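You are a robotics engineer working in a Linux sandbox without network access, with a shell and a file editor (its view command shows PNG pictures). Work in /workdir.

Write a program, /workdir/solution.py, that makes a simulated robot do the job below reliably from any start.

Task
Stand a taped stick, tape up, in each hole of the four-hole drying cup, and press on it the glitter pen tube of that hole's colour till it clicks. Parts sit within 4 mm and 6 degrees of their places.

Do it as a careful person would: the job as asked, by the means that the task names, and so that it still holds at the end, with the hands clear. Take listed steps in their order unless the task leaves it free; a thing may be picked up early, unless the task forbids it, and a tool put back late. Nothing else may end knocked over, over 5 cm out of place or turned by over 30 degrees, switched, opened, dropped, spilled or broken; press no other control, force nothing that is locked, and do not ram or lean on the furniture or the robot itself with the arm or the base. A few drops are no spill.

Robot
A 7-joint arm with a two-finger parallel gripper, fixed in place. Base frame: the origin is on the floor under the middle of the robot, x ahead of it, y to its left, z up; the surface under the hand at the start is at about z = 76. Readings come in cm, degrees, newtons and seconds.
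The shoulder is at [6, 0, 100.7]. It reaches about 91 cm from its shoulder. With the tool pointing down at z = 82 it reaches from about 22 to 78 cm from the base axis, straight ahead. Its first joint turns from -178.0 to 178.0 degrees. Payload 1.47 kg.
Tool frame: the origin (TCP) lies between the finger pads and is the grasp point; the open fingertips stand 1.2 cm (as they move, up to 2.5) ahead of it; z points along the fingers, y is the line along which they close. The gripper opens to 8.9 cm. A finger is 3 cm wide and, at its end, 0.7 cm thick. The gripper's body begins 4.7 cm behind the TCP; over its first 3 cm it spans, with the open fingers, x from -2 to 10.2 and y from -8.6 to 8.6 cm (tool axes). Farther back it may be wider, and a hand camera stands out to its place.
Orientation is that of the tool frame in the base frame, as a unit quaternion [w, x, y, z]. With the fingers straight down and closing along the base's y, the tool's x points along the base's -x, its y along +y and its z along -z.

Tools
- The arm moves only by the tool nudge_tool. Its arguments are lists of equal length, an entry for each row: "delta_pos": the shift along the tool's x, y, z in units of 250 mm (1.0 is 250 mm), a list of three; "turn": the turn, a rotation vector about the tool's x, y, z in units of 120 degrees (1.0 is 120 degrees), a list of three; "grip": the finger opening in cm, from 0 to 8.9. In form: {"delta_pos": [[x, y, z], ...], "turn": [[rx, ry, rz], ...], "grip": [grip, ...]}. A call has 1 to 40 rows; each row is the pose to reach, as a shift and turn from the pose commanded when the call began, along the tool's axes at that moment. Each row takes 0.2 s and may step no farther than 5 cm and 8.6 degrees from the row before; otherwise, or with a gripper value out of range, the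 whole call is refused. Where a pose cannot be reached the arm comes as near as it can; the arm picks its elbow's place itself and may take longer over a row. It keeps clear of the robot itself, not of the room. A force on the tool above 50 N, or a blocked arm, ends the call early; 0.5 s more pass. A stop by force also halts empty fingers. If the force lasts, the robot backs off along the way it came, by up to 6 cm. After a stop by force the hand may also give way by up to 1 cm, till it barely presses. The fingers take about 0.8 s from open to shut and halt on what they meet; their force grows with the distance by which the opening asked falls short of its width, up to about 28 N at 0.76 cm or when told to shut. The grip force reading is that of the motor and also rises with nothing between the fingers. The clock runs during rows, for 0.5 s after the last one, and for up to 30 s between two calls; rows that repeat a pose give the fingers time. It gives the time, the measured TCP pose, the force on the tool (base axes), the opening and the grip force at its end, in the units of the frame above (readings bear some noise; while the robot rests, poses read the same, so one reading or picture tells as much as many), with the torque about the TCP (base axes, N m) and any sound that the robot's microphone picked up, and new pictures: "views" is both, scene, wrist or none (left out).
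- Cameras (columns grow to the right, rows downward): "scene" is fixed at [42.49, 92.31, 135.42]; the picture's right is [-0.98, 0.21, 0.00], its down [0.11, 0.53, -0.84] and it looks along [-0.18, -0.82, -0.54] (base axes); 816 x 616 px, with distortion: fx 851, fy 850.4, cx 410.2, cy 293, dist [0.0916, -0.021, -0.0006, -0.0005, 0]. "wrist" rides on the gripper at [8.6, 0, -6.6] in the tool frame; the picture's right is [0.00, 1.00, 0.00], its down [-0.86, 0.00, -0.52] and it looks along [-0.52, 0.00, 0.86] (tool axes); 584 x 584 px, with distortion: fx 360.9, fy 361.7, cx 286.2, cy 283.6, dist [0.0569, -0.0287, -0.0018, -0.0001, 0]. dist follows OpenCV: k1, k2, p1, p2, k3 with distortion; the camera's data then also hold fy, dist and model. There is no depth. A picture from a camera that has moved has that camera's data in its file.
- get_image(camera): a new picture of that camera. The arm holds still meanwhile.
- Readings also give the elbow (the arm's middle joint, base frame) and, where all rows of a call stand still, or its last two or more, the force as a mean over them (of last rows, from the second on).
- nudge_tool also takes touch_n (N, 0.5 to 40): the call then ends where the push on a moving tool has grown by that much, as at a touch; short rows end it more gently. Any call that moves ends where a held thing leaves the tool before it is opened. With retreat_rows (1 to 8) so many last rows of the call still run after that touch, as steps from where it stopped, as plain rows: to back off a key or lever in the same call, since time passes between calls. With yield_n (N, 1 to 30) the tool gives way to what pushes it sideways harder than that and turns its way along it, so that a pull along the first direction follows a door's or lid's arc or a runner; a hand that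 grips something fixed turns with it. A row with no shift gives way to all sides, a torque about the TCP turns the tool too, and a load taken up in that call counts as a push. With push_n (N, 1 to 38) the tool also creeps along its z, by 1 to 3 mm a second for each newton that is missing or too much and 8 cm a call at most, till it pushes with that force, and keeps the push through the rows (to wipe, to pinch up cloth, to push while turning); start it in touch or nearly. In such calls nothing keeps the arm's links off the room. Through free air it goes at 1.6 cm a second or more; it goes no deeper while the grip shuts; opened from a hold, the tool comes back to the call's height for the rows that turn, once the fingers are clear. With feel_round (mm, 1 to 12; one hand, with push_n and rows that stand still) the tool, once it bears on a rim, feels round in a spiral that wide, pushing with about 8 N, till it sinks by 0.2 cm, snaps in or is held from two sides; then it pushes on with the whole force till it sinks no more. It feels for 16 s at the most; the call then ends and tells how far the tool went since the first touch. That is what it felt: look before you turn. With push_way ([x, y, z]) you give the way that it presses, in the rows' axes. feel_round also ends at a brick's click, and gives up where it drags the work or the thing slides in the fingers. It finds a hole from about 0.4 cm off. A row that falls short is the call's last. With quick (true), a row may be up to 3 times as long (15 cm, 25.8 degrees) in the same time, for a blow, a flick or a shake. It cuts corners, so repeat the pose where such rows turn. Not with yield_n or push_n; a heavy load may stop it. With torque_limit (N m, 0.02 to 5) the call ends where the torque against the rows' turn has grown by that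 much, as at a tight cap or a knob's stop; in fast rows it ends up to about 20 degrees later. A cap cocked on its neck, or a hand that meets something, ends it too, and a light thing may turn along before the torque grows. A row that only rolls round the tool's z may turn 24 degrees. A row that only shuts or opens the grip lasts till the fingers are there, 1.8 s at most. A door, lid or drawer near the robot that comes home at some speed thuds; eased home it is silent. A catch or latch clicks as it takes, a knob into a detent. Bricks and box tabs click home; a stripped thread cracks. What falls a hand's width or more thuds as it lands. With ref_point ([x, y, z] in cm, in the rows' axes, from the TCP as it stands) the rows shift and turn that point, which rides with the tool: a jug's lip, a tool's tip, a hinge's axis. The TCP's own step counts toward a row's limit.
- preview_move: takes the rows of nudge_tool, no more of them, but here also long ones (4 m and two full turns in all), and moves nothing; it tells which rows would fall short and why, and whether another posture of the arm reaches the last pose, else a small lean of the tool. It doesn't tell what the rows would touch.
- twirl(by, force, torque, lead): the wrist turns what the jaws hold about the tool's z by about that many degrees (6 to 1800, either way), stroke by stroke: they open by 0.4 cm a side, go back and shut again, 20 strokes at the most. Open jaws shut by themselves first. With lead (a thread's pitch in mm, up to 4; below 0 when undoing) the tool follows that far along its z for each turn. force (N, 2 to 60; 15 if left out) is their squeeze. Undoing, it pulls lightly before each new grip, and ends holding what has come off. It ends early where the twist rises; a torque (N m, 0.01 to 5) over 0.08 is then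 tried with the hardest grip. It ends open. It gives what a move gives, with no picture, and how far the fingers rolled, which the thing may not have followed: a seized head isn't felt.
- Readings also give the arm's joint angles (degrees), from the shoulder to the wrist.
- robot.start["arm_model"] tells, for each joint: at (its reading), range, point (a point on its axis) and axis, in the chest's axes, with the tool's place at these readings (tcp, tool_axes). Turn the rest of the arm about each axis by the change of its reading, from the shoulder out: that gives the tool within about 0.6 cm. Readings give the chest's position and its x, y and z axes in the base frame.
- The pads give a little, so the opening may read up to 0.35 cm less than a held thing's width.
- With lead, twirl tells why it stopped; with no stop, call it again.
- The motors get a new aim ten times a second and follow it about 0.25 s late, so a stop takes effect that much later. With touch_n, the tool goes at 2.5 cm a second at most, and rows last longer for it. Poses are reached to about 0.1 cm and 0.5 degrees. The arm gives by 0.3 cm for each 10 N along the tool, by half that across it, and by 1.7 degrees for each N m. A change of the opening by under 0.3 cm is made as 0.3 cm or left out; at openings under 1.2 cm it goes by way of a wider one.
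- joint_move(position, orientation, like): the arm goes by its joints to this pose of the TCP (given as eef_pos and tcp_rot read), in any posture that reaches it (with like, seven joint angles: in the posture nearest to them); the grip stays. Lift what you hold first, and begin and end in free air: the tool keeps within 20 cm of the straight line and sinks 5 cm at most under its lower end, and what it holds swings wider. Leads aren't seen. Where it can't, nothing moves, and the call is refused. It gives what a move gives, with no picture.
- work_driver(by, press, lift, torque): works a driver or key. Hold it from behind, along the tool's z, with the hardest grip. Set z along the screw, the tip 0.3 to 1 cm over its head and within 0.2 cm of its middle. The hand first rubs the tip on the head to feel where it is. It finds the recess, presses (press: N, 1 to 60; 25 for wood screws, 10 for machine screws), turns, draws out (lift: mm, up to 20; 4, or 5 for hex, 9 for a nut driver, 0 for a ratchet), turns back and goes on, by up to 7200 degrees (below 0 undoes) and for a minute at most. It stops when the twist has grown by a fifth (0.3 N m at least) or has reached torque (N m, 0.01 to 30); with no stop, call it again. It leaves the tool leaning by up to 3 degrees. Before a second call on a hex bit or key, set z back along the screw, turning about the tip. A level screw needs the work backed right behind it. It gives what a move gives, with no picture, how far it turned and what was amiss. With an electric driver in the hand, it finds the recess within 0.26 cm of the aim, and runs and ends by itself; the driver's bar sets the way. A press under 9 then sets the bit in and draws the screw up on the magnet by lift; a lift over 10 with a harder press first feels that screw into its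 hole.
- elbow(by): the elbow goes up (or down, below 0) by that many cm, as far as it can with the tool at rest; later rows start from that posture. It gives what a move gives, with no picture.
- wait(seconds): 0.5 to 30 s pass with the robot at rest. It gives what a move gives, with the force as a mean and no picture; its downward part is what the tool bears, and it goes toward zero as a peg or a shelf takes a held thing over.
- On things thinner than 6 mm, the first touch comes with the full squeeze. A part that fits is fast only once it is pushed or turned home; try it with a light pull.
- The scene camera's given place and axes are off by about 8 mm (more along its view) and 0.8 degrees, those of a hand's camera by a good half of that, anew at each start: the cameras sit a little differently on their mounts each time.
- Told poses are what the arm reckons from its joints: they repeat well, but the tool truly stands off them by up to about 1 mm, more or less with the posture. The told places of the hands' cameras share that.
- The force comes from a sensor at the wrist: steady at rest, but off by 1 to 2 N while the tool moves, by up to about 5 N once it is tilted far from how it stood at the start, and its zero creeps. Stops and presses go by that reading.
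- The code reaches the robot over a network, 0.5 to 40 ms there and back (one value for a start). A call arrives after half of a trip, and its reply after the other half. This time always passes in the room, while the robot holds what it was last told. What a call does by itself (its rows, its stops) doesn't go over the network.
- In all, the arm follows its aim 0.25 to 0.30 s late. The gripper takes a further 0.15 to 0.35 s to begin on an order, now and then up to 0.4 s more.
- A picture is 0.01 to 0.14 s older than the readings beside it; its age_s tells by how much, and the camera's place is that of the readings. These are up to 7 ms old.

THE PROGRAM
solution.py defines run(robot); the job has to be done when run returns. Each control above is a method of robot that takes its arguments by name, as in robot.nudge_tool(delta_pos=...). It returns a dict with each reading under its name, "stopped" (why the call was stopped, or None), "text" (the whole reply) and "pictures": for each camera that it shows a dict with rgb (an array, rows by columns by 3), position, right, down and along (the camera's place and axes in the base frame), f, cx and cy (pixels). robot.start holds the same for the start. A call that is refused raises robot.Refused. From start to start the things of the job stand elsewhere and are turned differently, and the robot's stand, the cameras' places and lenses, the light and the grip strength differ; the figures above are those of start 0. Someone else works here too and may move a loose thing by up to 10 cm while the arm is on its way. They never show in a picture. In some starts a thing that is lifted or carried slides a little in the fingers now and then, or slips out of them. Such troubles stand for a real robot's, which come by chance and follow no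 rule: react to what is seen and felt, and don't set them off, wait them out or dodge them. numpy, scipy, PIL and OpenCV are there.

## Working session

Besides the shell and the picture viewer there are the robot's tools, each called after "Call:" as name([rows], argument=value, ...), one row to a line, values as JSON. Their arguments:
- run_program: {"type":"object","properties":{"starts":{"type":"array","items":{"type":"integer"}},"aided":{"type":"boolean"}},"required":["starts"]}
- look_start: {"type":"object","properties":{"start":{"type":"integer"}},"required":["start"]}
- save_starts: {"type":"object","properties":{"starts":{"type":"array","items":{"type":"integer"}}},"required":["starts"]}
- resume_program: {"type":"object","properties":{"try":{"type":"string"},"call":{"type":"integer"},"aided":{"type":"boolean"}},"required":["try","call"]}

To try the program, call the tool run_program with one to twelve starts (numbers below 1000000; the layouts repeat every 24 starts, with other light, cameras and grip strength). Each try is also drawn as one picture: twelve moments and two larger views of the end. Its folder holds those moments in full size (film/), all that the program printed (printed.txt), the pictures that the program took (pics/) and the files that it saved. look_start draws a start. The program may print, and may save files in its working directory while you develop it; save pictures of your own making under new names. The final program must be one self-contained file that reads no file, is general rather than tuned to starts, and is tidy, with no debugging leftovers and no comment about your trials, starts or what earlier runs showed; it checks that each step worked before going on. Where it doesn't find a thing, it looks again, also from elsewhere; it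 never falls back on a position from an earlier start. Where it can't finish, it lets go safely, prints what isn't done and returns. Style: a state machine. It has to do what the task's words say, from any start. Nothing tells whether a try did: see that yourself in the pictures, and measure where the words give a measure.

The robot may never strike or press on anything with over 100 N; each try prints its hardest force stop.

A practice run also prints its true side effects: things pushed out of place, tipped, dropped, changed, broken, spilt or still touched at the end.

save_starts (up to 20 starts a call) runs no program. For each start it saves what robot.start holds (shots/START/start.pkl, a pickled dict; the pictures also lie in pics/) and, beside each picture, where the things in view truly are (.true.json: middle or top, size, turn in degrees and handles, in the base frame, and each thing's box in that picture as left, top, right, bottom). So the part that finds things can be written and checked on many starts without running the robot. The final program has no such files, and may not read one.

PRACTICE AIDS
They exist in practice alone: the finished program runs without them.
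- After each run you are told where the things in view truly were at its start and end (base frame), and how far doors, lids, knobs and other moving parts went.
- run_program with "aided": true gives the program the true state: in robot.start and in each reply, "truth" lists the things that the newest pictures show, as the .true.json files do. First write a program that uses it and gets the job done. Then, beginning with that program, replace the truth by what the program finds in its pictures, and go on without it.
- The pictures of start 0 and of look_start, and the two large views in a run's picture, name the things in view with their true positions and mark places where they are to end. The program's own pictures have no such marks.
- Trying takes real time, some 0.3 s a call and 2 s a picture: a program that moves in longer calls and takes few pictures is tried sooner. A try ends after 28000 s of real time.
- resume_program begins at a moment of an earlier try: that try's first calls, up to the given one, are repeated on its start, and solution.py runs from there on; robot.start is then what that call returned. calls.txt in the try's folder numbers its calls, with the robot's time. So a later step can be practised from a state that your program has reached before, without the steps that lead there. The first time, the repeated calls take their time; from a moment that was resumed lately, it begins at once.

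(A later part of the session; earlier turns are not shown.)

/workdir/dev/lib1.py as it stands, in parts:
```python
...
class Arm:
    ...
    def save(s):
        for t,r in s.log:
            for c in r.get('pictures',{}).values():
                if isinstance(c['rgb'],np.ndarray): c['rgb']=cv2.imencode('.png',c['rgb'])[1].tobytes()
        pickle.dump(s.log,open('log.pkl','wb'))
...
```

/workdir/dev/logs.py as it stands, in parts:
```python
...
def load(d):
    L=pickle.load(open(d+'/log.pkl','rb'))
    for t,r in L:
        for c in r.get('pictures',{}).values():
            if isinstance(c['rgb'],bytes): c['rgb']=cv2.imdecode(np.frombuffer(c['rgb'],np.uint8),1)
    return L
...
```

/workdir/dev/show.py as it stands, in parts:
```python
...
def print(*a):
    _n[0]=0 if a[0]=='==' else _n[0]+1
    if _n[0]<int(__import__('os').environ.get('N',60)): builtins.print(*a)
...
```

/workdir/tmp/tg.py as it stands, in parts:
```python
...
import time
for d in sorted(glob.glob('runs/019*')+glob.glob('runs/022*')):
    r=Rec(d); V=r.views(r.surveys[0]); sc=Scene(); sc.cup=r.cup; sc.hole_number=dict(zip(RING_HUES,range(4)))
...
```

Call:
run_program(starts=[83,84,85,86,87,88], aided=true)

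```text
start 83: the program ran to its end; ended at 938 s after 540 calls; force stops 0; side effects: none; picture: runs/024_start83/film.png
truly, at the start (base frame, cm): four-hole drying cup middle [46.2, 39.6, 81.6], turned 124.0 degrees; taped stick middle [30.3, 53.7, 84.8], turned -11.0 degrees; taped stick middle [34.4, 53.0, 84.8], turned -11.0 degrees; taped stick middle [38.6, 52.2, 84.8], turned -11.0 degrees; taped stick middle [42.7, 51.4, 84.8], turned -11.0 degrees; glitter pen tube middle [59.9, 25.7, 84.8], turned -55.0 degrees; glitter pen tube middle [55.1, 32.6, 84.8], turned -55.0 degrees; glitter pen tube middle [62.3, 22.3, 84.8], turned -55.0 degrees; glitter pen tube middle [57.5, 29.1, 84.8], turned -55.0 degrees; stick block middle [36.5, 52.6, 77.8], turned -11.0 degrees
truly, at the end (base frame, cm): four-hole drying cup middle [46.2, 39.6, 81.6], turned 125.0 degrees; taped stick middle [45.6, 36.8, 86.4], turned -34.0 degrees; taped stick middle [46.7, 42.4, 86.4], turned -80.0 degrees; taped stick middle [42.6, 44.4, 78.8], turned -67.0 degrees; taped stick middle [49.0, 39.1, 86.4], turned -68.0 degrees; glitter pen tube middle [45.7, 36.8, 98.7], turned -36.0 degrees; glitter pen tube middle [55.1, 32.5, 84.8], turned -55.0 degrees; glitter pen tube middle [46.7, 42.4, 98.7], turned -104.0 degrees; glitter pen tube middle [49.0, 39.1, 98.7], turned -118.0 degrees; stick block middle [36.5, 52.5, 77.8], turned -11.0 degrees
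truly, parts that move: scale tare button slides from 0 (shut) to 2 (open) mm: -0 at the start, -0 to -0 on the way, -0 at the end
CARRY: the part slipped out of the fingers
PICK_FALLEN: the fingers did not close on the part
The part has shifted in the fingers.
GAUGE: the hand did not get to its place
RELEASE: the part does not stand in its place
PICK_FALLEN: the fallen part does not show from near by
PICK_FALLEN: the hand did not get to its place
Not done: stick of the orange hole, tube of the orange hole

start 84: the program ran to its end; ended at 568 s after 357 calls; force stops 0; side effects: none; picture: runs/024_start84/film.png
truly, at the start (base frame, cm): four-hole drying cup middle [44.2, 45.5, 81.6], turned 144.0 degrees; taped stick middle [19.7, 59.5, 84.8], turned -33.0 degrees; taped stick middle [23.3, 57.3, 84.8], turned -33.0 degrees; taped stick middle [26.8, 55.0, 84.8], turned -33.0 degrees; taped stick middle [30.3, 52.7, 84.8], turned -33.0 degrees; glitter pen tube middle [45.9, 27.1, 84.8], turned -41.0 degrees; glitter pen tube middle [39.6, 32.6, 84.8], turned -41.0 degrees; glitter pen tube middle [49.1, 24.3, 84.8], turned -41.0 degrees; glitter pen tube middle [42.8, 29.8, 84.8], turned -41.0 degrees; peg block middle [44.3, 28.5, 78.3], turned -41.0 degrees
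truly, at the end (base frame, cm): four-hole drying cup middle [44.2, 45.5, 81.6], turned 144.0 degrees; taped stick middle [44.6, 42.6, 86.4], turned -61.0 degrees; taped stick middle [43.7, 48.3, 86.4], turned -83.0 degrees; taped stick middle [41.3, 45.0, 86.4], turned -98.0 degrees; taped stick middle [47.0, 45.9, 86.4], turned -63.0 degrees; glitter pen tube middle [44.6, 42.6, 98.7], turned 112.0 degrees; glitter pen tube middle [41.3, 45.0, 98.7], turned -33.0 degrees; glitter pen tube middle [48.8, 24.2, 84.8], turned -42.0 degrees; glitter pen tube middle [47.0, 45.9, 98.7], turned 44.0 degrees; stick block middle [25.1, 56.1, 77.8], turned -33.0 degrees; peg block middle [44.1, 28.4, 78.3], turned -42.0 degrees
truly, parts that move: scale tare button slides from 0 (shut) to 2 (open) mm: -0 at the start, -0 to -0 on the way, -0 at the end
CARRY: the part slipped out of the fingers
PICK: the hand did not get to its place
SURVEY: the hand did not get to its place
SURVEY: the hand did not get to its place
SURVEY: the hand did not get to its place
SURVEY: the hand did not get to its place
SURVEY: the hand did not get to its place
CARRY: the part slipped out of the fingers
Not done: tube of the red hole

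start 85: the program ran to its end; ended at 944 s after 532 calls; force stops 0; side effects: none; picture: runs/024_start85/film.png
truly, at the start (base frame, cm): four-hole drying cup middle [54.5, 40.3, 81.6], turned -113.0 degrees; taped stick middle [42.3, 60.4, 84.8], turned -58.0 degrees; taped stick middle [44.5, 56.8, 84.8], turned -58.0 degrees; taped stick middle [46.7, 53.3, 84.8], turned -58.0 degrees; taped stick middle [49.0, 49.7, 84.8], turned -58.0 degrees; glitter pen tube middle [66.9, 17.2, 84.8], turned -78.0 degrees; glitter pen tube middle [65.1, 25.4, 84.8], turned -78.0 degrees; glitter pen tube middle [67.8, 13.1, 84.8], turned -78.0 degrees; glitter pen tube middle [66.0, 21.3, 84.8], turned -78.0 degrees
truly, at the end (base frame, cm): four-hole drying cup middle [54.5, 40.3, 81.6], turned -113.0 degrees; taped stick middle [53.4, 42.9, 86.4], turned -104.0 degrees; taped stick middle [55.5, 37.5, 86.4], turned -31.0 degrees; taped stick middle [42.0, 45.2, 76.3], turned -150.0 degrees; taped stick middle [57.1, 41.3, 86.4], turned -69.0 degrees; glitter pen tube middle [57.1, 41.3, 98.7], turned -130.0 degrees; glitter pen tube middle [55.6, 37.5, 98.7], turned -50.0 degrees; glitter pen tube middle [67.8, 13.1, 84.8], turned -77.0 degrees; glitter pen tube middle [53.4, 42.9, 98.7], turned -114.0 degrees; stick block middle [45.8, 55.1, 77.8], turned -57.0 degrees
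truly, parts that move: scale tare button slides from 0 (shut) to 2 (open) mm: -0 at the start, -0 to -0 on the way, -0 at the end
CARRY: the part slipped out of the fingers
PICK_FALLEN: the fingers did not close on the part
PICK_FALLEN: the fallen part does not show from near by
PICK_FALLEN: the fallen part does not show from near by
PICK_FALLEN: the fallen part does not show from near by
PICK_FALLEN: the fallen part does not show from near by
Not done: stick of the red hole, tube of the red hole

start 86: the program ran to its end; ended at 634 s after 389 calls; force stops 0; side effects: dry tube teal on the floor; picture: runs/024_start86/film.png
truly, at the start (base frame, cm): four-hole drying cup middle [55.9, 31.5, 81.6], turned 50.0 degrees; taped stick middle [36.1, 45.8, 84.8], turned -33.0 degrees; taped stick middle [39.6, 43.5, 84.8], turned -33.0 degrees; taped stick middle [43.1, 41.2, 84.8], turned -33.0 degrees; taped stick middle [46.6, 38.9, 84.8], turned -33.0 degrees; glitter pen tube middle [73.8, 15.2, 84.8], turned -70.0 degrees; glitter pen tube middle [70.9, 23.1, 84.8], turned -70.0 degrees; glitter pen tube middle [75.2, 11.2, 84.8], turned -70.0 degrees; glitter pen tube middle [72.3, 19.1, 84.8], turned -70.0 degrees; stick block middle [41.3, 42.3, 77.8], turned -33.0 degrees
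truly, at the end (base frame, cm): four-hole drying cup middle [55.9, 31.5, 81.6], turned 50.0 degrees; taped stick middle [53.0, 31.3, 86.4], turned -57.0 degrees; taped stick middle [56.2, 28.6, 86.4], turned -85.0 degrees; taped stick middle [55.6, 34.3, 86.4], turned -50.0 degrees; taped stick middle [58.8, 31.7, 86.4], turned -91.0 degrees; glitter pen tube middle [21.3, -4.9, 0.6], turned 4.0 degrees; glitter pen tube middle [55.6, 34.4, 98.7], turned 4.0 degrees; glitter pen tube middle [58.8, 31.7, 98.7], turned -33.0 degrees; glitter pen tube middle [56.2, 28.6, 98.7], turned 8.0 degrees; stick block middle [41.2, 42.4, 77.8], turned -34.0 degrees
truly, parts that move: scale tare button slides from 0 (shut) to 2 (open) mm: -0 at the start, -0 to -0 on the way, -0 at the end
CARRY: the part slipped out of the fingers
CARRY: the part slipped out of the fingers
CARRY: the part slipped out of the fingers
Not done: tube of the teal hole

start 87: the program ran to its end; ended at 1147 s after 686 calls; force stops 0; side effects: dry tube teal on the floor; picture: runs/024_start87/film.png
truly, at the start (base frame, cm): four-hole drying cup middle [52.4, 34.8, 81.6], turned 55.0 degrees; taped stick middle [33.2, 52.9, 84.8], turned -46.0 degrees; taped stick middle [36.1, 49.8, 84.8], turned -46.0 degrees; taped stick middle [39.0, 46.8, 84.8], turned -46.0 degrees; taped stick middle [42.0, 43.8, 84.8], turned -46.0 degrees; glitter pen tube middle [64.7, 21.2, 84.8], turned -14.0 degrees; glitter pen tube middle [56.6, 23.3, 84.8], turned -14.0 degrees; glitter pen tube middle [68.8, 20.1, 84.8], turned -14.0 degrees; glitter pen tube middle [60.6, 22.2, 84.8], turned -14.0 degrees; stick block middle [37.6, 48.3, 77.8], turned -46.0 degrees; peg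 block middle [62.7, 21.7, 78.3], turned -14.0 degrees
truly, at the end (base frame, cm): four-hole drying cup middle [52.4, 34.8, 81.6], turned 55.0 degrees; taped stick middle [52.9, 31.9, 86.4], turned -72.0 degrees; taped stick middle [51.9, 37.6, 86.4], turned -81.0 degrees; taped stick middle [49.6, 34.3, 86.4], turned -22.0 degrees; taped stick middle [55.3, 35.3, 86.5], turned -73.0 degrees; glitter pen tube middle [54.7, 52.6, 0.6], turned 154.0 degrees; glitter pen tube middle [51.9, 37.6, 98.7], turned 14.0 degrees; glitter pen tube middle [55.3, 35.5, 98.7], turned 80.0 degrees; glitter pen tube middle [64.7, 27.4, 76.6], turned 82.0 degrees; stick block middle [37.6, 48.3, 77.8], turned -46.0 degrees
truly, parts that move: scale tare button slides from 0 (shut) to 2 (open) mm: -0 at the start, -0 to -0 on the way, -0 at the end
CARRY: the part slipped out of the fingers
CARRY: the part slipped out of the fingers
PICK: the fingers met something
PICK: the fingers met something
PICK: the fingers met something
PICK: the fingers met something
PICK: the fingers met something
The part has shifted in the fingers.
RELEASE: the part does not stand in its place
CARRY: the part slipped out of the fingers
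Not done: tube of the yellow hole, tube of the teal hole

start 88: the program ran to its end; ended at 715 s after 438 calls; force stops 0; side effects: none; picture: runs/024_start88/film.png
truly, at the start (base frame, cm): four-hole drying cup middle [55.9, 39.7, 81.6], turned -7.0 degrees; taped stick middle [32.7, 50.9, 84.8], turned -40.0 degrees; taped stick middle [35.9, 48.2, 84.8], turned -40.0 degrees; taped stick middle [39.1, 45.5, 84.8], turned -40.0 degrees; taped stick middle [42.3, 42.7, 84.8], turned -40.0 degrees; glitter pen tube middle [72.3, 24.3, 84.8], turned -26.0 degrees; glitter pen tube middle [64.7, 28.0, 84.8], turned -26.0 degrees; glitter pen tube middle [76.0, 22.4, 84.8], turned -26.0 degrees; glitter pen tube middle [68.5, 26.2, 84.8], turned -26.0 degrees; stick block middle [37.5, 46.8, 77.8], turned -40.0 degrees
truly, at the end (base frame, cm): four-hole drying cup middle [56.3, 39.3, 81.6], turned -15.0 degrees; taped stick middle [54.8, 41.8, 86.4], turned -76.0 degrees; taped stick middle [57.7, 36.7, 86.4], turned -27.0 degrees; taped stick middle [53.8, 37.9, 86.4], turned -20.0 degrees; taped stick middle [58.8, 40.7, 86.4], turned -90.0 degrees; glitter pen tube middle [54.9, 41.8, 98.7], turned 10.0 degrees; glitter pen tube middle [58.8, 40.7, 98.7], turned 16.0 degrees; glitter pen tube middle [57.7, 36.7, 98.7], turned 103.0 degrees; glitter pen tube middle [53.8, 37.9, 98.7], turned -40.0 degrees; stick block middle [37.3, 46.7, 77.8], turned -40.0 degrees
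truly, parts that move: scale tare button slides from 0 (shut) to 2 (open) mm: -0 at the start, -0 to -0 on the way, -0 at the end
CARRY: the part slipped out of the fingers
PICK_FALLEN: the fallen part does not show from near by
The part has shifted in the fingers.
CARRY: the part slipped out of the fingers
All four sticks stand in the cup, each with its tube on.
```

```bash
cd /workdir && N=34 python dev/show.py runs/024_start83 runs/024_start84 runs/024_start85 | cut -c1-150
```

```text
== runs/024_start83
72 ! the part slipped out of the fingers ('stick', 'red')
149 PICK_FALLEN ('stick', 'orange')
165 examined [45.8 57.9 78.7] 0.79 | err [ 0.07 -0.01  0.1 ] az 41 tilt 106.5 true yaw -57.0 tilt 107
165 fetch 0 115 8.25 1
170 touched False -0.52
172 STATE PUT_DOWN ('stick', 'orange')
199 PICK_FALLEN ('stick', 'orange')
212 examined [28.7 44.5 76.5] 0.83 | err [ 0.   -0.07  0.19] az 140 tilt 89.6 true yaw 50.0 tilt 90
212 side grasp 90 2.30 1.60
217 touched True -0.08
218 ! the fingers did not close on the part ('stick', 'orange')
257 fitted [29.6 36.8 76.5] 0.76/0.87 | err [ 0.08 -0.09  0.13] az -40 tilt 90.5 true yaw 50.0 tilt 90
257 PICK_FALLEN ('stick', 'orange')
270 examined [29.5 36.9 76.5] 0.83 | err [-0.03 -0.05  0.08] az 140 tilt 89.7 true yaw 50.0 tilt 90
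270 side grasp 90 2.30 1.60
275 touched True -0.06
284 ! the hand did not get to its place ('stick', 'orange')
286 untangle [ 110.1  -64.9  -52.8  149.5 -142.8   38.    98.2]
303 probe [0. 0. 0.] Probe.RIM [0.8, 2.3, 0.7]
306 probe [-0.24  0.    0.  ] Probe.RIM [0.9, 1.9, 1.0]
309 probe [0.24 0.   0.  ] Probe.RIM [0.5, 2.4, 0.6]
312 probe [ 0.  -0.3  0. ] Probe.RIM [1.2, 2.0, 0.4]
315 probe [0.  0.3 0. ] Probe.RIM [1.0, 2.6, 0.3]
318 probe [-0.3 -0.3  0. ] Probe.RIM [1.1, 1.9, 0.7]
321 probe [-0.3  0.3  0. ] Probe.RIM [1.1, 2.2, 0.8]
324 probe [ 0.3 -0.3  0. ] Probe.RIM [0.8, 2.4, 1.3]
327 probe [0.3 0.3 0. ] Probe.RIM [0.7, 1.8, 0.7]
330 probe [-0.54  0.    0.  ] Probe.HOME [-0.6, 1.3, 0.7]
341 ! the part does not stand in its place ('stick', 'orange')
360 fitted [26.7 53.4 88. ] 0.71/0.48 | err [-15.89   8.98   9.17] az -90 tilt 26.2 true yaw -67.0 tilt 72
360 PICK_FALLEN ('stick', 'orange')
374 examined [26.7 52.2 86.9] 0.33 | err [-15.91   7.76   8.08] az -82 tilt 31.0 true yaw -67.0 tilt 72
374 ! the fallen part does not show from near  ('stick', 'orange')
   tubes at end z: [84.8, 98.7, 98.7, 98.7, 107.1, 107.2]
== runs/024_start84
71 ! the part slipped out of the fingers ('stick', 'red')
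147 PICK_FALLEN ('stick', 'orange')
161 examined [22.9 41.  76.6] 0.77 | err [-0.1  -0.12  0.27] az -154 tilt 89.9 true yaw 116.0 tilt 90
161 side grasp 90 2.30 1.60
166 touched False -0.45
181 probe [0. 0. 0.] Probe.HOME [0.6, 0.7, 0.4]
188 ! the hand did not get to its place ('tube', 'red')
193 ! the hand did not get to its place ('tube', 'red')
197 ! the hand did not get to its place ('tube', 'red')
201 ! the hand did not get to its place ('tube', 'red')
205 ! the hand did not get to its place ('tube', 'red')
209 ! the hand did not get to its place ('tube', 'red')
303 ! the part slipped out of the fingers ('tube', 'teal')
350 STATE VERIFY None
355 END clock 568.50 cpu 24.67
Not done: tube of the red hole
   tubes at end z: [84.8, 98.7, 98.7, 98.7, 98.7, 107.2, 107.2]
== runs/024_start85
71 ! the part slipped out of the fingers ('stick', 'orange')
91 fitted [53.9 44.6 76.5] 0.75/0.84 | err [ 0.02 -0.09  0.09] az -179 tilt 89.7 true yaw 92.0 tilt 90
150 PICK_FALLEN ('stick', 'red')
164 examined [54.  44.6 76.5] 0.69 | err [ 0.06 -0.12  0.11] az 2 tilt 90.2 true yaw 92.0 tilt 90
164 fetch 32 130 16.21 1
169 touched True -0.20
170 ! the fingers did not close on the part ('stick', 'red')
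172 untangle [ 142.5   29.9 -104.9  110.6   33.6   39.5   -6.6]
193 fitted [54.4 50.  76.6] 0.79/0.74 | err [ 0.14 -0.05  0.16] az 36 tilt 90.9 true yaw 125.0 tilt 90
193 PICK_FALLEN ('stick', 'red')
209 examined [54.4 50.1 76.5] 0.63 | err [ 0.09 -0.04  0.1 ] az 36 tilt 90.0 true yaw 125.0 tilt 90
209 fetch 0 115 2.36 1
215 touched True -0.03
217 STATE PUT_DOWN ('stick', 'red')
263 fitted [36.2 57.2 85.2] 0.61/0.42 | err [-5.78 11.96  8.94] az -102 tilt 34.5 true yaw -150.0 tilt 90
263 PICK_FALLEN ('stick', 'red')
279 examined [36.3 56.4 84.9] 0.23 | err [-5.66 11.16  8.58] az -96 tilt 34.1 true yaw -150.0 tilt 90
279 ! the fallen part does not show from near  ('stick', 'red')
280 untangle [ -93.7  -38.9  148.6   73.1   20.1   73.5 -113.2]
320 fitted [34.8 57.  82.8] 0.70/0.49 | err [-7.25 11.75  6.47] az -93 tilt 27.8 true yaw -150.0 tilt 90
320 PICK_FALLEN ('stick', 'red')
335 examined [36.1 57.8 84.1] 0.22 | err [-5.9  12.55  7.8 ] az -95 tilt 27.0 true yaw -150.0 tilt 90
335 ! the fallen part does not show from near  ('stick', 'red')
355 fitted [34.6 54.9 86.6] 0.71/0.51 | err [-7.45  9.74 10.33] az -89 tilt 26.0 true yaw -150.0 tilt 90
355 PICK_FALLEN ('stick', 'red')
370 examined [36.  55.7 87. ] 0.22 | err [-6.02 10.55 10.66] az -95 tilt 27.1 true yaw -150.0 tilt 90
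370 ! the fallen part does not show from near  ('stick', 'red')
371 untangle [ -91.5  -29.8  149.8   84.2   15.6   70.2 -124.7]
392 fitted [34.8 56.9 82.8] 0.65/0.51 | err [-7.23 11.74  6.49] az -93 tilt 27.8 true yaw -150.0 tilt 90
392 PICK_FALLEN ('stick', 'red')
407 examined [36. 57. 83.] 0.24 | err [-6.02 11.81  6.65] az -94 tilt 35.5 true yaw -150.0 tilt 90
407 ! the fallen part does not show from near  ('stick', 'red')
526 STATE VERIFY None
   tubes at end z: [84.8, 98.7, 98.7, 98.7, 98.7, 107.1, 107.1]
```

```bash
cd /workdir && cat > tmp/calls.py <<'E'
import sys,pickle
L=pickle.load(open(f'runs/{sys.argv[1]}/log.pkl','rb'))
for j in range(int(sys.argv[2]),int(sys.argv[3])+1):
    q=L[j][1]; print(j,L[j][0][:5],[round(x,1) for x in q['eef_pos']],q['contact_force'],q['width'],[round(x) for x in q['joint angles']],round(q['elbow'][2]),(q['stopped'] or '')[:70],*[l for l in q['text'].split('\n') if l.startswith('heard') or 'short' in l][:1])
E
python tmp/calls.py 024_start84 181 194 | cut -c1-260; echo; python tmp/calls.py 024_start83 215 219| cut -c1-200;  python tmp/calls.py 024_start83 276 286| cut -c1-260; python - <<'E'
from PIL import Image
import glob
def pic(d,k): 
    import pickle,cv2,numpy as np
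    L=pickle.load(open(f'/workdir/runs/{d}/log.pkl','rb')); js=[j for j in range(k+1) if 'wrist' in L[j][1]['pictures']][-6:]
    return [Image.fromarray(cv2.imdecode(np.frombuffer(L[j][1]['pictures']['wrist']['rgb'],np.uint8),1)).resize((438,438)) for j in js]
ims=pic('024_start85',231)
W=Image.new('RGB',(438*3,438*2))
for i,m in enumerate(ims): W.paste(m,(438*(i%3),438*(i//3)))
W.save('/workdir/tmp/s85.png')
E
grep -n "fallen\|outline\|loose" runs/024_start85/out.txt | sed -n 8,22p | cut -c1-110
```

```text
181 nudge [39.8, 43.9, 93.2] [0.6, 0.7, 0.4] 0.67 [69, 41, -5, 137, 28, -86, 2] 119 stopped in row 18: the force on the tool changed by as much as was ask
182 nudge [39.8, 43.9, 93.2] [0.2, 0.2, 0.0] 1.87 [69, 41, -5, 137, 28, -86, 2] 119 
183 nudge [39.8, 43.9, 98.3] [0.0, 0.1, 0.1] 1.87 [70, 30, -5, 141, 29, -81, -2] 123 
184 nudge [39.8, 43.9, 113.0] [-0.1, 0.3, 0.0] 1.87 [72, 5, -4, 140, 36, -60, -20] 130 
185 nudge [35.1, 34.8, 113.0] [0.3, 0.2, 0.3] 1.87 [107, -16, -42, 105, 154, -48, -157] 130 
186 nudge [35.1, 34.7, 113.0] [0.4, 0.3, 0.2] 1.87 [107, -16, -42, 105, 154, -48, -157] 130 
187 nudge [35.1, 34.7, 113.0] [0.3, 0.1, 0.1] 2.88 [107, -16, -42, 105, 154, -48, -157] 130 
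188 nudge [45.1, 20.4, 112.9] [0.3, -0.1, -0.1] 2.88 [151, -63, -55, 87, 117, -95, -175] 117  out of reach, approached as far as the arm can: row 6 (row 6: joint 6, 7 at its end (1 is at the shoulder); short by 3.5 cm and 5.0 degrees)
189 nudge [45.0, 20.3, 113.4] [0.5, 0.4, 0.0] 2.88 [151, -63, -54, 86, 118, -95, -175] 117  out of reach, approached as far as the arm can: row 1 (row 1: joint 6, 7 at its end (1 is at the shoulder); short by 1.9 cm and 0.0 degrees)
190 nudge [44.9, 20.4, 114.0] [0.4, 0.0, 0.1] 2.88 [151, -62, -54, 86, 118, -95, -175] 117  out of reach, approached as far as the arm can: row 1 (row 1: joint 6, 7 at its end (1 is at the shoulder); short by 1.7 cm and 0.0 degrees)
191 nudge [44.9, 20.4, 114.0] [0.4, -0.2, 0.2] 8.47 [151, -62, -54, 86, 118, -95, -175] 117 
192 elbow [44.9, 20.4, 114.0] [0.4, -0.1, 0.1] 8.47 [151, -62, -54, 86, 118, -95, -175] 117 
193 nudge [43.8, 32.5, 113.9] [0.5, 0.2, 0.1] 8.47 [175, -42, -87, 66, 130, -86, -169] 123  out of reach, approached as far as the arm can: row 4 (row 4: joint 1 at its end (1 is at the shoulder); short by 3.6 cm and 3.0 degrees)
194 nudge [43.9, 32.4, 114.2] [0.3, 0.1, 0.3] 8.47 [176, -40, -90, 64, 133, -86, -171] 123  out of reach, approached as far as the arm can: row 1 (row 1: joint 1 at its end (1 is at the shoulder); short by 1.7 cm and 0.0 degrees)

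215 nudge [23.7, 48.8, 84.6] [0.0, -0.1, -0.3] 1.77 [36, 22, 36, 115, -17, 48, -58] 126 
216 nudge [23.6, 48.8, 81.1] [-0.5, -0.1, -0.5] 1.77 [38, 26, 34, 116, -20, 44, -56] 125 
217 nudge [23.6, 48.8, 78.5] [-0.3, -0.5, 0.2] 1.77 [39, 29, 32, 116, -23, 41, -54] 124 stopped in row 13: the force on the tool changed by as much as was ask
218 nudge [23.6, 48.8, 78.5] [-0.1, -0.2, -0.1] 0.0 [39, 29, 32, 116, -23, 41, -54] 124 
219 nudge [23.7, 48.7, 113.0] [-0.3, -0.2, -0.1] 0.0 [35, 13, 42, 78, -8, 93, -64] 128 
276 nudge [24.4, 41.1, 78.5] [-0.2, -0.6, -0.4] 0.69 [15, 23, 50, 132, -30, 37, -53] 126 
277 nudge [24.3, 41.1, 83.0] [0.2, -0.4, -0.7] 0.69 [9, 16, 58, 131, -20, 42, -60] 128 
278 nudge [24.4, 41.0, 114.2] [-0.4, 0.3, -0.8] 0.69 [0, -8, 60, 92, 7, 92, -80] 130 
279 nudge [36.8, 49.0, 114.2] [1.3, 2.3, 0.1] 0.69 [42, 9, 42, 114, -99, 86, 121] 129 
280 nudge [36.8, 49.0, 114.2] [1.1, 1.9, 0.6] 0.69 [42, 9, 42, 114, -99, 86, 121] 129 
281 nudge [38.9, 46.2, 114.1] [1.8, 1.8, 0.4] 0.69 [38, 3, 40, 119, -99, 80, 122] 130 
282 nudge [38.9, 46.2, 114.1] [1.7, 1.9, 0.7] 0.69 [38, 3, 40, 119, -99, 80, 122] 130 
283 nudge [37.3, 35.4, 114.2] [1.2, 1.9, 0.6] 0.69 [58, -35, -10, 147, -176, 23, 170] 128 
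284 nudge [37.2, 35.4, 102.5] [1.1, 2.3, 0.9] 0.69 [116, -68, -78, 160, -176, 49, 112] 113  out of reach, approached as far as the arm can: row 6 (row 6: joint 5 at its end (1 is at the shoulder); short by 2.0 cm and 0.0 degrees)
285 nudge [37.2, 35.4, 117.2] [1.1, 1.8, 0.3] 0.69 [110, -65, -53, 150, -143, 38, 98] 116 
286 nudge [33.9, 31.5, 133.1] [0.0, 0.7, 0.7] 0.69 [125, -28, -43, 78, -33, 98, 22] 128 
126:238 loose ('red', ([67.75, 13.03, 91.8 ]), 0) ('orange', ([65.1 , 25.34, 91.8 ]), 22) ('yellow', ([65.9 , 
129:244 fallen [39.72  4.31 79.1 ] [54.18 11.92 81.39] 0.46
137:257 loose ('red', ([67.75, 13.02, 91.8 ]), 0) ('orange', ([65.09, 25.36, 91.8 ]), 22) ('yellow', ([65.96, 
140:263 fallen [37.47 62.71 81.3 ] [34.38 51.38 92.89] 0.61
141:263 outline 0.42
146:279 TROUBLE the fallen part does not show from near by
157:295 loose ('red', ([67.75, 12.99, 91.8 ]), 0) ('orange', ([65.12, 25.35, 91.8 ]), 22) ('yellow', ([65.95, 
160:301 fallen [32.18 58.33 76.9 ] [19.82 68.22 81.53] 0.39
168:314 loose ('red', ([67.74, 13.01, 91.8 ]), 0) ('orange', ([65.09, 25.35, 91.8 ]), 22) ('yellow', ([65.95, 
171:320 fallen [35.48 60.26 77.18] [34.01 52.19 91.49] 0.70
172:320 outline 0.49
177:335 TROUBLE the fallen part does not show from near by
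186:349 loose ('red', ([67.75, 13.02, 91.8 ]), 0) ('orange', ([65.09, 25.36, 91.8 ]), 22) ('yellow', ([65.96, 
189:355 fallen [35.23 59.78 77.69] [35.87 53.44 92.91] 0.71
190:355 outline 0.51
```

View /workdir/tmp/s85.png

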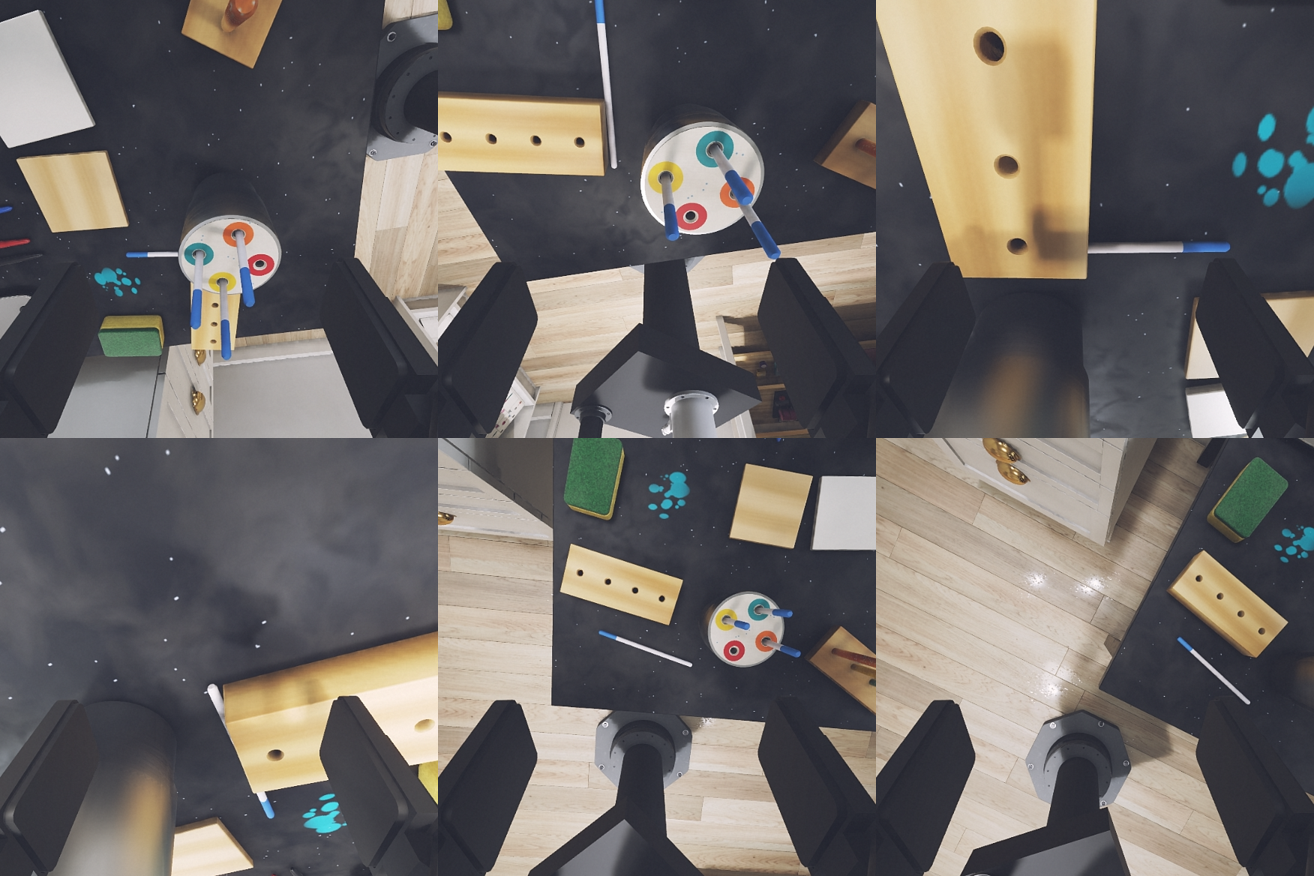

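```bash
cd /workdir && N=30 python dev/show.py runs/024_start86 runs/024_start87 runs/024_start88 | cut -c1-130; sed -n '/^27[0-9] /,/^300 /p' runs/024_start83/out.txt | grep "tip\|deliv" | cut -c1-100;  python tmp/calls.py 024_start83 299 303| cut -c1-120
```

```text
== runs/024_start86
74 ! the part slipped out of the fingers ('stick', 'orange')
94 fitted [44.6 39.4 87.8] 0.78/0.54 | err [-0.17  0.02  0.05] az 0 tilt 0.0 true yaw -40.0 tilt 0
258 ! the part slipped out of the fingers ('tube', 'teal')
278 nothing 0.00
297 nothing 0.23
316 nothing 0.02
329 ! the part slipped out of the fingers ('tube', 'yellow')
349 nothing 0.00
381 STATE VERIFY None
386 END clock 634.00 cpu 33.15
Not done: tube of the teal hole
   tubes at end z: [0.6, 98.7, 98.7, 98.7, 98.7, 98.7, 107.2, 107.2]
== runs/024_start87
74 ! the part slipped out of the fingers ('stick', 'orange')
150 PICK_FALLEN ('stick', 'teal')
165 examined [54.6 61.9 76.5] 0.79 | err [-0.03  0.01  0.11] az -22 tilt 90.0 true yaw -112.0 tilt 90
165 fetch 17 130 8.25 1
171 touched True -0.11
173 STATE PUT_DOWN ('stick', 'teal')
199 PICK_FALLEN ('stick', 'teal')
215 examined [50.  52.2 76.4] 0.80 | err [ 0.05 -0.11  0.15] az -43 tilt 90.1 true yaw -133.0 tilt 90
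215 side grasp 90 2.30 1.60
222 touched True -0.07
238 probe [0. 0. 0.] Probe.HOME [0.5, -0.5, 0.6]
241 untangle [  73.9   26.1  -65.9  134.7  118.1   99.2 -140.1]
326 ! the part slipped out of the fingers ('tube', 'teal')
393 ! the fingers met something ('tube', 'yellow')
422 ! the fingers met something ('tube', 'yellow')
451 ! the fingers met something ('tube', 'yellow')
471 nothing 0.21
480 ! the fingers met something ('tube', 'yellow')
500 nothing 0.29
509 ! the fingers met something ('tube', 'yellow')
529 fitted [61.6 20.8 84.8] 0.58/0.40 | err [-0.05  0.05  0.  ] az 0 tilt 0.0 true yaw -14.0 tilt 0
574 pressed False 16.60
576 EVENT None ['heard: thud'] [49.72, 34.42, 103.1]
577 EVENT None ['heard: thud, thud'] [49.68, 34.39, 109.44]
585 ! the part does not stand in its place ('tube', 'teal')
604 nothing 0.25
623 nothing 0.22
642 nothing 0.00
657 ! the part slipped out of the fingers ('tube', 'yellow')
   tubes at end z: [0.6, 76.6, 98.7, 98.7]
== runs/024_start88
70 ! the part slipped out of the fingers ('stick', 'red')
132 fitted [37.2 58.  85.9] 0.67/0.47 | err [4.53 7.1  1.07] az -91 tilt 26.8 true yaw -41.0 tilt 0
156 probe [0. 0. 0.] Probe.RIM [0.1, 0.5, 0.2]
192 PICK_FALLEN ('stick', 'yellow')
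208 examined [37.6 57.4 84.9] 0.22 | err [-1.02 12.4   0.09] az -89 tilt 35.3 true yaw -20.0 tilt 3
208 ! the fallen part does not show from near  ('stick', 'yellow')
209 untangle [ -95.1  -40.   148.4   70.2   20.7   75.3 -125. ]
342 ! the part slipped out of the fingers ('tube', 'red')
431 STATE VERIFY None
436 END clock 715.10 cpu 32.62
All four sticks stand in the cup, each with its tube on.
   tubes at end z: [98.7, 98.7, 98.7, 98.7, 98.7, 98.7, 107.1, 107.2]
270 delivery 0.00 0 4.60 0.60
277 delivery -45.00 0 4.59 0.60
282 tip [-1.62 -0.09] 0.63
282 tip [-0.02  0.  ] 0.63
287 delivery 0.00 0 4.59 0.60
292 tip [-1.66  0.27] 0.57
292 tip [-0.02  0.  ] 0.58
292 delivery 0.00 0 4.25 0.60
296 tip [0.06 0.  ] 0.45
296 tip [-0.02  0.  ] 0.45
411 delivery 0.00 0 4.34 0.60
437 delivery 0.00 0 5.50 0.60
447 delivery 0.00 0 5.50 0.60
452 tip [-0.06  0.09] 0.70
452 tip [0.02 0.03] 0.71
470 delivery 15.00 0 5.10 0.56
480 delivery 15.00 0 5.05 0.60
485 tip [-0.02  0.  ] 0.67
485 tip [0.02 0.  ] 0.68
502 delivery 0.00 0 5.50 0.60
512 delivery 0.00 0 5.50 0.60
517 tip [0.02 0.09] 0.63
517 tip [-0.02  0.  ] 0.65
299 nudge [41.7, 38.7, 114.2] [0.8, 2.1, 0.8] 0.69 [-15, -21, 51, 150, -20, -46, 29] 129 
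300 nudge [41.7, 38.7, 114.2] [0.8, 2.2, 0.9] 0.69 [-15, -21, 51, 150, -20, -46, 30] 129 
301 nudge [41.6, 38.6, 103.6] [1.2, 2.1, 0.8] 0.69 [-15, 20, 68, 154, 7, -67, -21] 128 
302 nudge [41.7, 38.7, 102.2] [1.0, 1.9, 1.5] 0.69 [-11, 24, 65, 153, 7, -70, -24] 126 stopped in row 8: the force on th
303 nudge [41.7, 38.7, 103.0] [0.8, 2.3, 0.7] 0.69 [-13, 22, 67, 153, 7, -68, -22] 127 
```

```bash
cd /workdir && python tmp/calls.py 024_start87 391 393| cut -c1-120; python - <<'E'
from PIL import Image
import pickle,cv2,numpy as np
def pic(d,k,n):
    L=pickle.load(open(f'/workdir/runs/{d}/log.pkl','rb')); js=[j for j in range(k+1) if 'wrist' in L[j][1]['pictures']][-n:]
    print([(t['name'][:5],t['centre'],t['tilt']) for t in L[js[-1]][1]['truth'] if 'tube' in t['name'] or (t['name']=='taped stick' and t['centre'][2]>95)],L[js[-1]][1]['eef_pos'])
    return [Image.fromarray(cv2.imdecode(np.frombuffer(L[j][1]['pictures']['wrist']['rgb'],np.uint8),1)).resize((438,438)) for j in js]
ims=pic('024_start87',393,2)+pic('024_start87',529,1)+pic('024_start83',292,1)+pic('024_start83',300,2)
W=Image.new('RGB',(438*3,438*2))
for i,m in enumerate(ims): W.paste(m,(438*(i%3),438*(i//3)))
W.save('/workdir/tmp/s87.png')
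E
sed -n '/^34[0-9] /,/^393 /p' runs/024_start87/out.txt | grep "loose\|fitted\|standing\|PICK" | cut -c1-130
```

```text
391 nudge [59.6, 21.9, 96.9] [-0.2, 0.2, 0.2] 2.89 [3, 6, 20, 119, -4, 30, 3] 129 
392 nudge [60.6, 22.3, 95.3] [-0.2, 0.2, 0.6] 2.89 [3, 9, 19, 118, -6, 28, 4] 129 
393 nudge [60.7, 22.2, 94.6] [-0.5, -0.1, 1.1] 2.89 [4, 10, 19, 119, -7, 27, 5] 129 stopped in row 3: the force on the t
[('glitt', [61.7, 20.7, 84.8], 0), ('glitt', [51.9, 37.6, 98.7], 0), ('glitt', [55.2, 35.3, 98.7], 0), ('glitt', [60.6, 22.2, 84.8], 0)] [59.63, 21.87, 96.91]
[('glitt', [61.7, 20.7, 84.8], 0), ('glitt', [51.9, 37.6, 98.7], 0), ('glitt', [55.2, 35.3, 98.7], 0), ('glitt', [60.6, 22.2, 84.8], 0)] [38.36, 34.27, 112.97]
[('taped', [41.0, 46.3, 107.5], 0), ('glitt', [59.9, 25.7, 84.8], 0), ('glitt', [55.1, 32.6, 84.8], 0), ('glitt', [62.3, 22.3, 84.8], 0), ('glitt', [57.5, 29.1, 84.8], 0)] [39.53, 44.67, 114.18]
[('taped', [42.6, 39.7, 107.3], 6), ('glitt', [59.9, 25.7, 84.8], 0), ('glitt', [55.1, 32.6, 84.8], 0), ('glitt', [62.3, 22.3, 84.8], 0), ('glitt', [57.5, 29.1, 84.8], 0)] [41.66, 38.68, 114.17]
340 loose ('yellow', ([60.58, 22.27, 91.8 ]), 49)
346 standing [ 53.12  31.85 105.7 ] 0.00 32.33 172.96
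346 standing [ 49.99  34.   105.7 ] 0.00 -116.85 172.96
359 loose ('yellow', ([60.58, 22.28, 91.8 ]), 48)
365 standing [ 53.08  31.8  105.7 ] 0.00 37.84 172.96
365 standing [ 49.99  33.96 105.7 ] 0.00 -114.17 172.96
378 loose ('yellow', ([60.62, 22.28, 91.8 ]), 48)
384 standing [ 53.04  31.75 105.7 ] 0.00 -53.35 172.96
384 standing [ 49.97  33.97 105.7 ] 0.00 -121.37 172.96
384 STATE PICK ('tube', 'yellow')
388 standing [60.6  22.23 91.8 ] 0.58 46.73 48.45
391 standing [60.64 22.24 91.8 ] 0.66 44.33 48.45
```

View /workdir/tmp/s87.png

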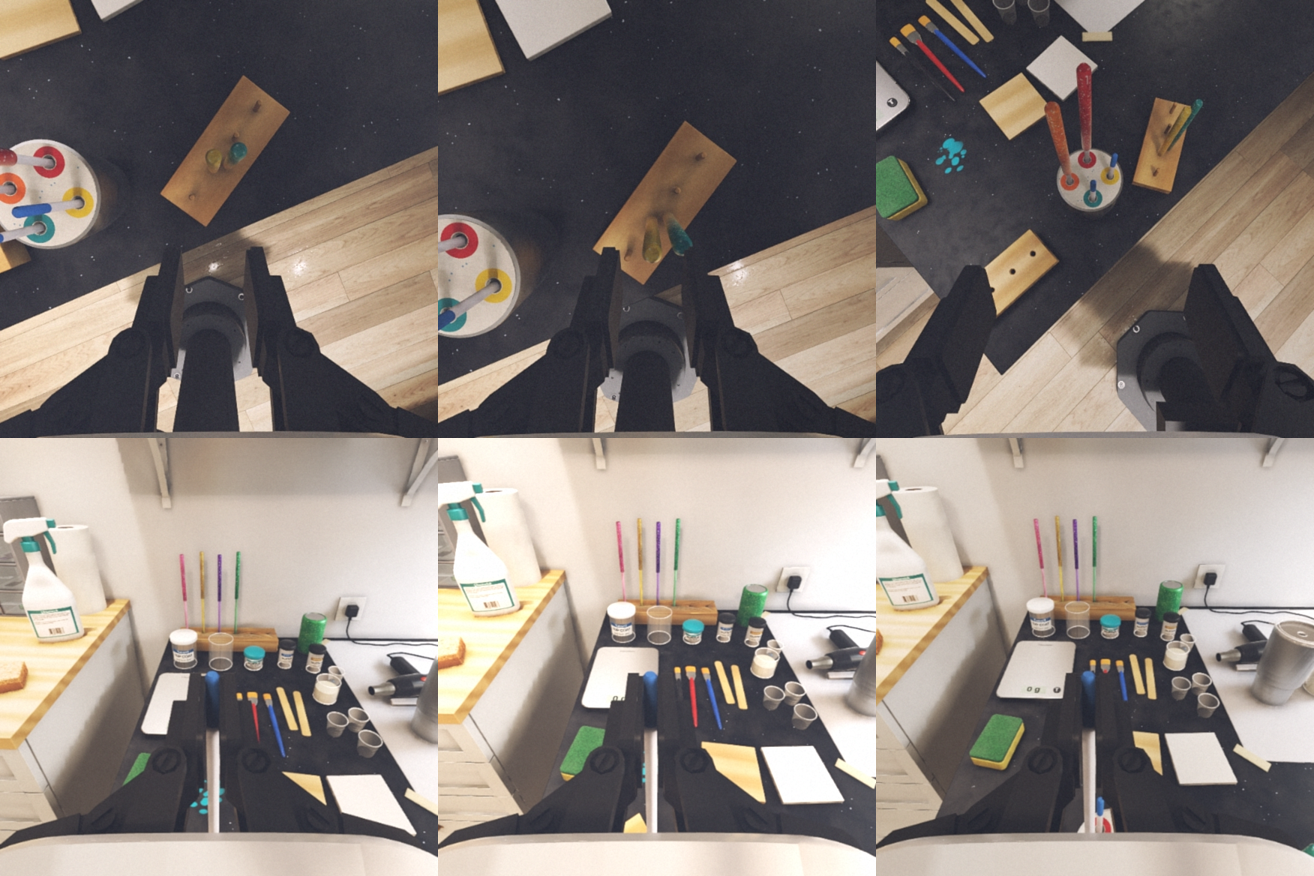

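```bash
cd /workdir && python - <<'E'
import pickle,cv2,numpy as np,glob
out=[]
for d in sorted(glob.glob('runs/019*')+glob.glob('runs/02[1-4]*')):
    fs=sorted(glob.glob(d+'/pics/*_wrist.png'))[1:12]
    A=np.array([cv2.imread(f,0) for f in fs],float); m=np.median(A,0)[:,60:520]
    rows=m.mean(1); g=np.diff(rows[480:]); k=g.argmax()
    import json; j=json.load(open(fs[0].replace('.png','.json')))
    out.append((d[14:],A.shape[1],480+k if g[k]>4 else 0,round(j['f']),round(j['cy'])))
print(out)
E
```

```text
[('38', 584, np.int64(562), 361, 284), ('4', 584, 0, 361, 284), ('40', 584, 0, 361, 284), ('66', 584, 0, 361, 284), ('67', 584, 0, 361, 284), ('69', 584, 0, 361, 284), ('70', 584, np.int64(571), 361, 284), ('71', 584, 0, 361, 284), ('75', 584, np.int64(570), 361, 284), ('76', 584, 0, 361, 284), ('77', 584, np.int64(575), 361, 284), ('78', 584, 0, 361, 284), ('72', 584, 0, 361, 284), ('79', 584, 0, 361, 284), ('80', 584, np.int64(575), 361, 284), ('81', 584, 0, 361, 284), ('72', 584, 0, 361, 284), ('76', 584, 0, 361, 284), ('79', 584, 0, 361, 284), ('81', 584, 0, 361, 284), ('82', 584, 0, 361, 284), ('83', 584, np.int64(525), 361, 284), ('84', 584, 0, 361, 284), ('85', 584, 0, 361, 284), ('86', 584, np.int64(530), 361, 284), ('87', 584, 0, 361, 284), ('88', 584, np.int64(544), 361, 284)]
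```

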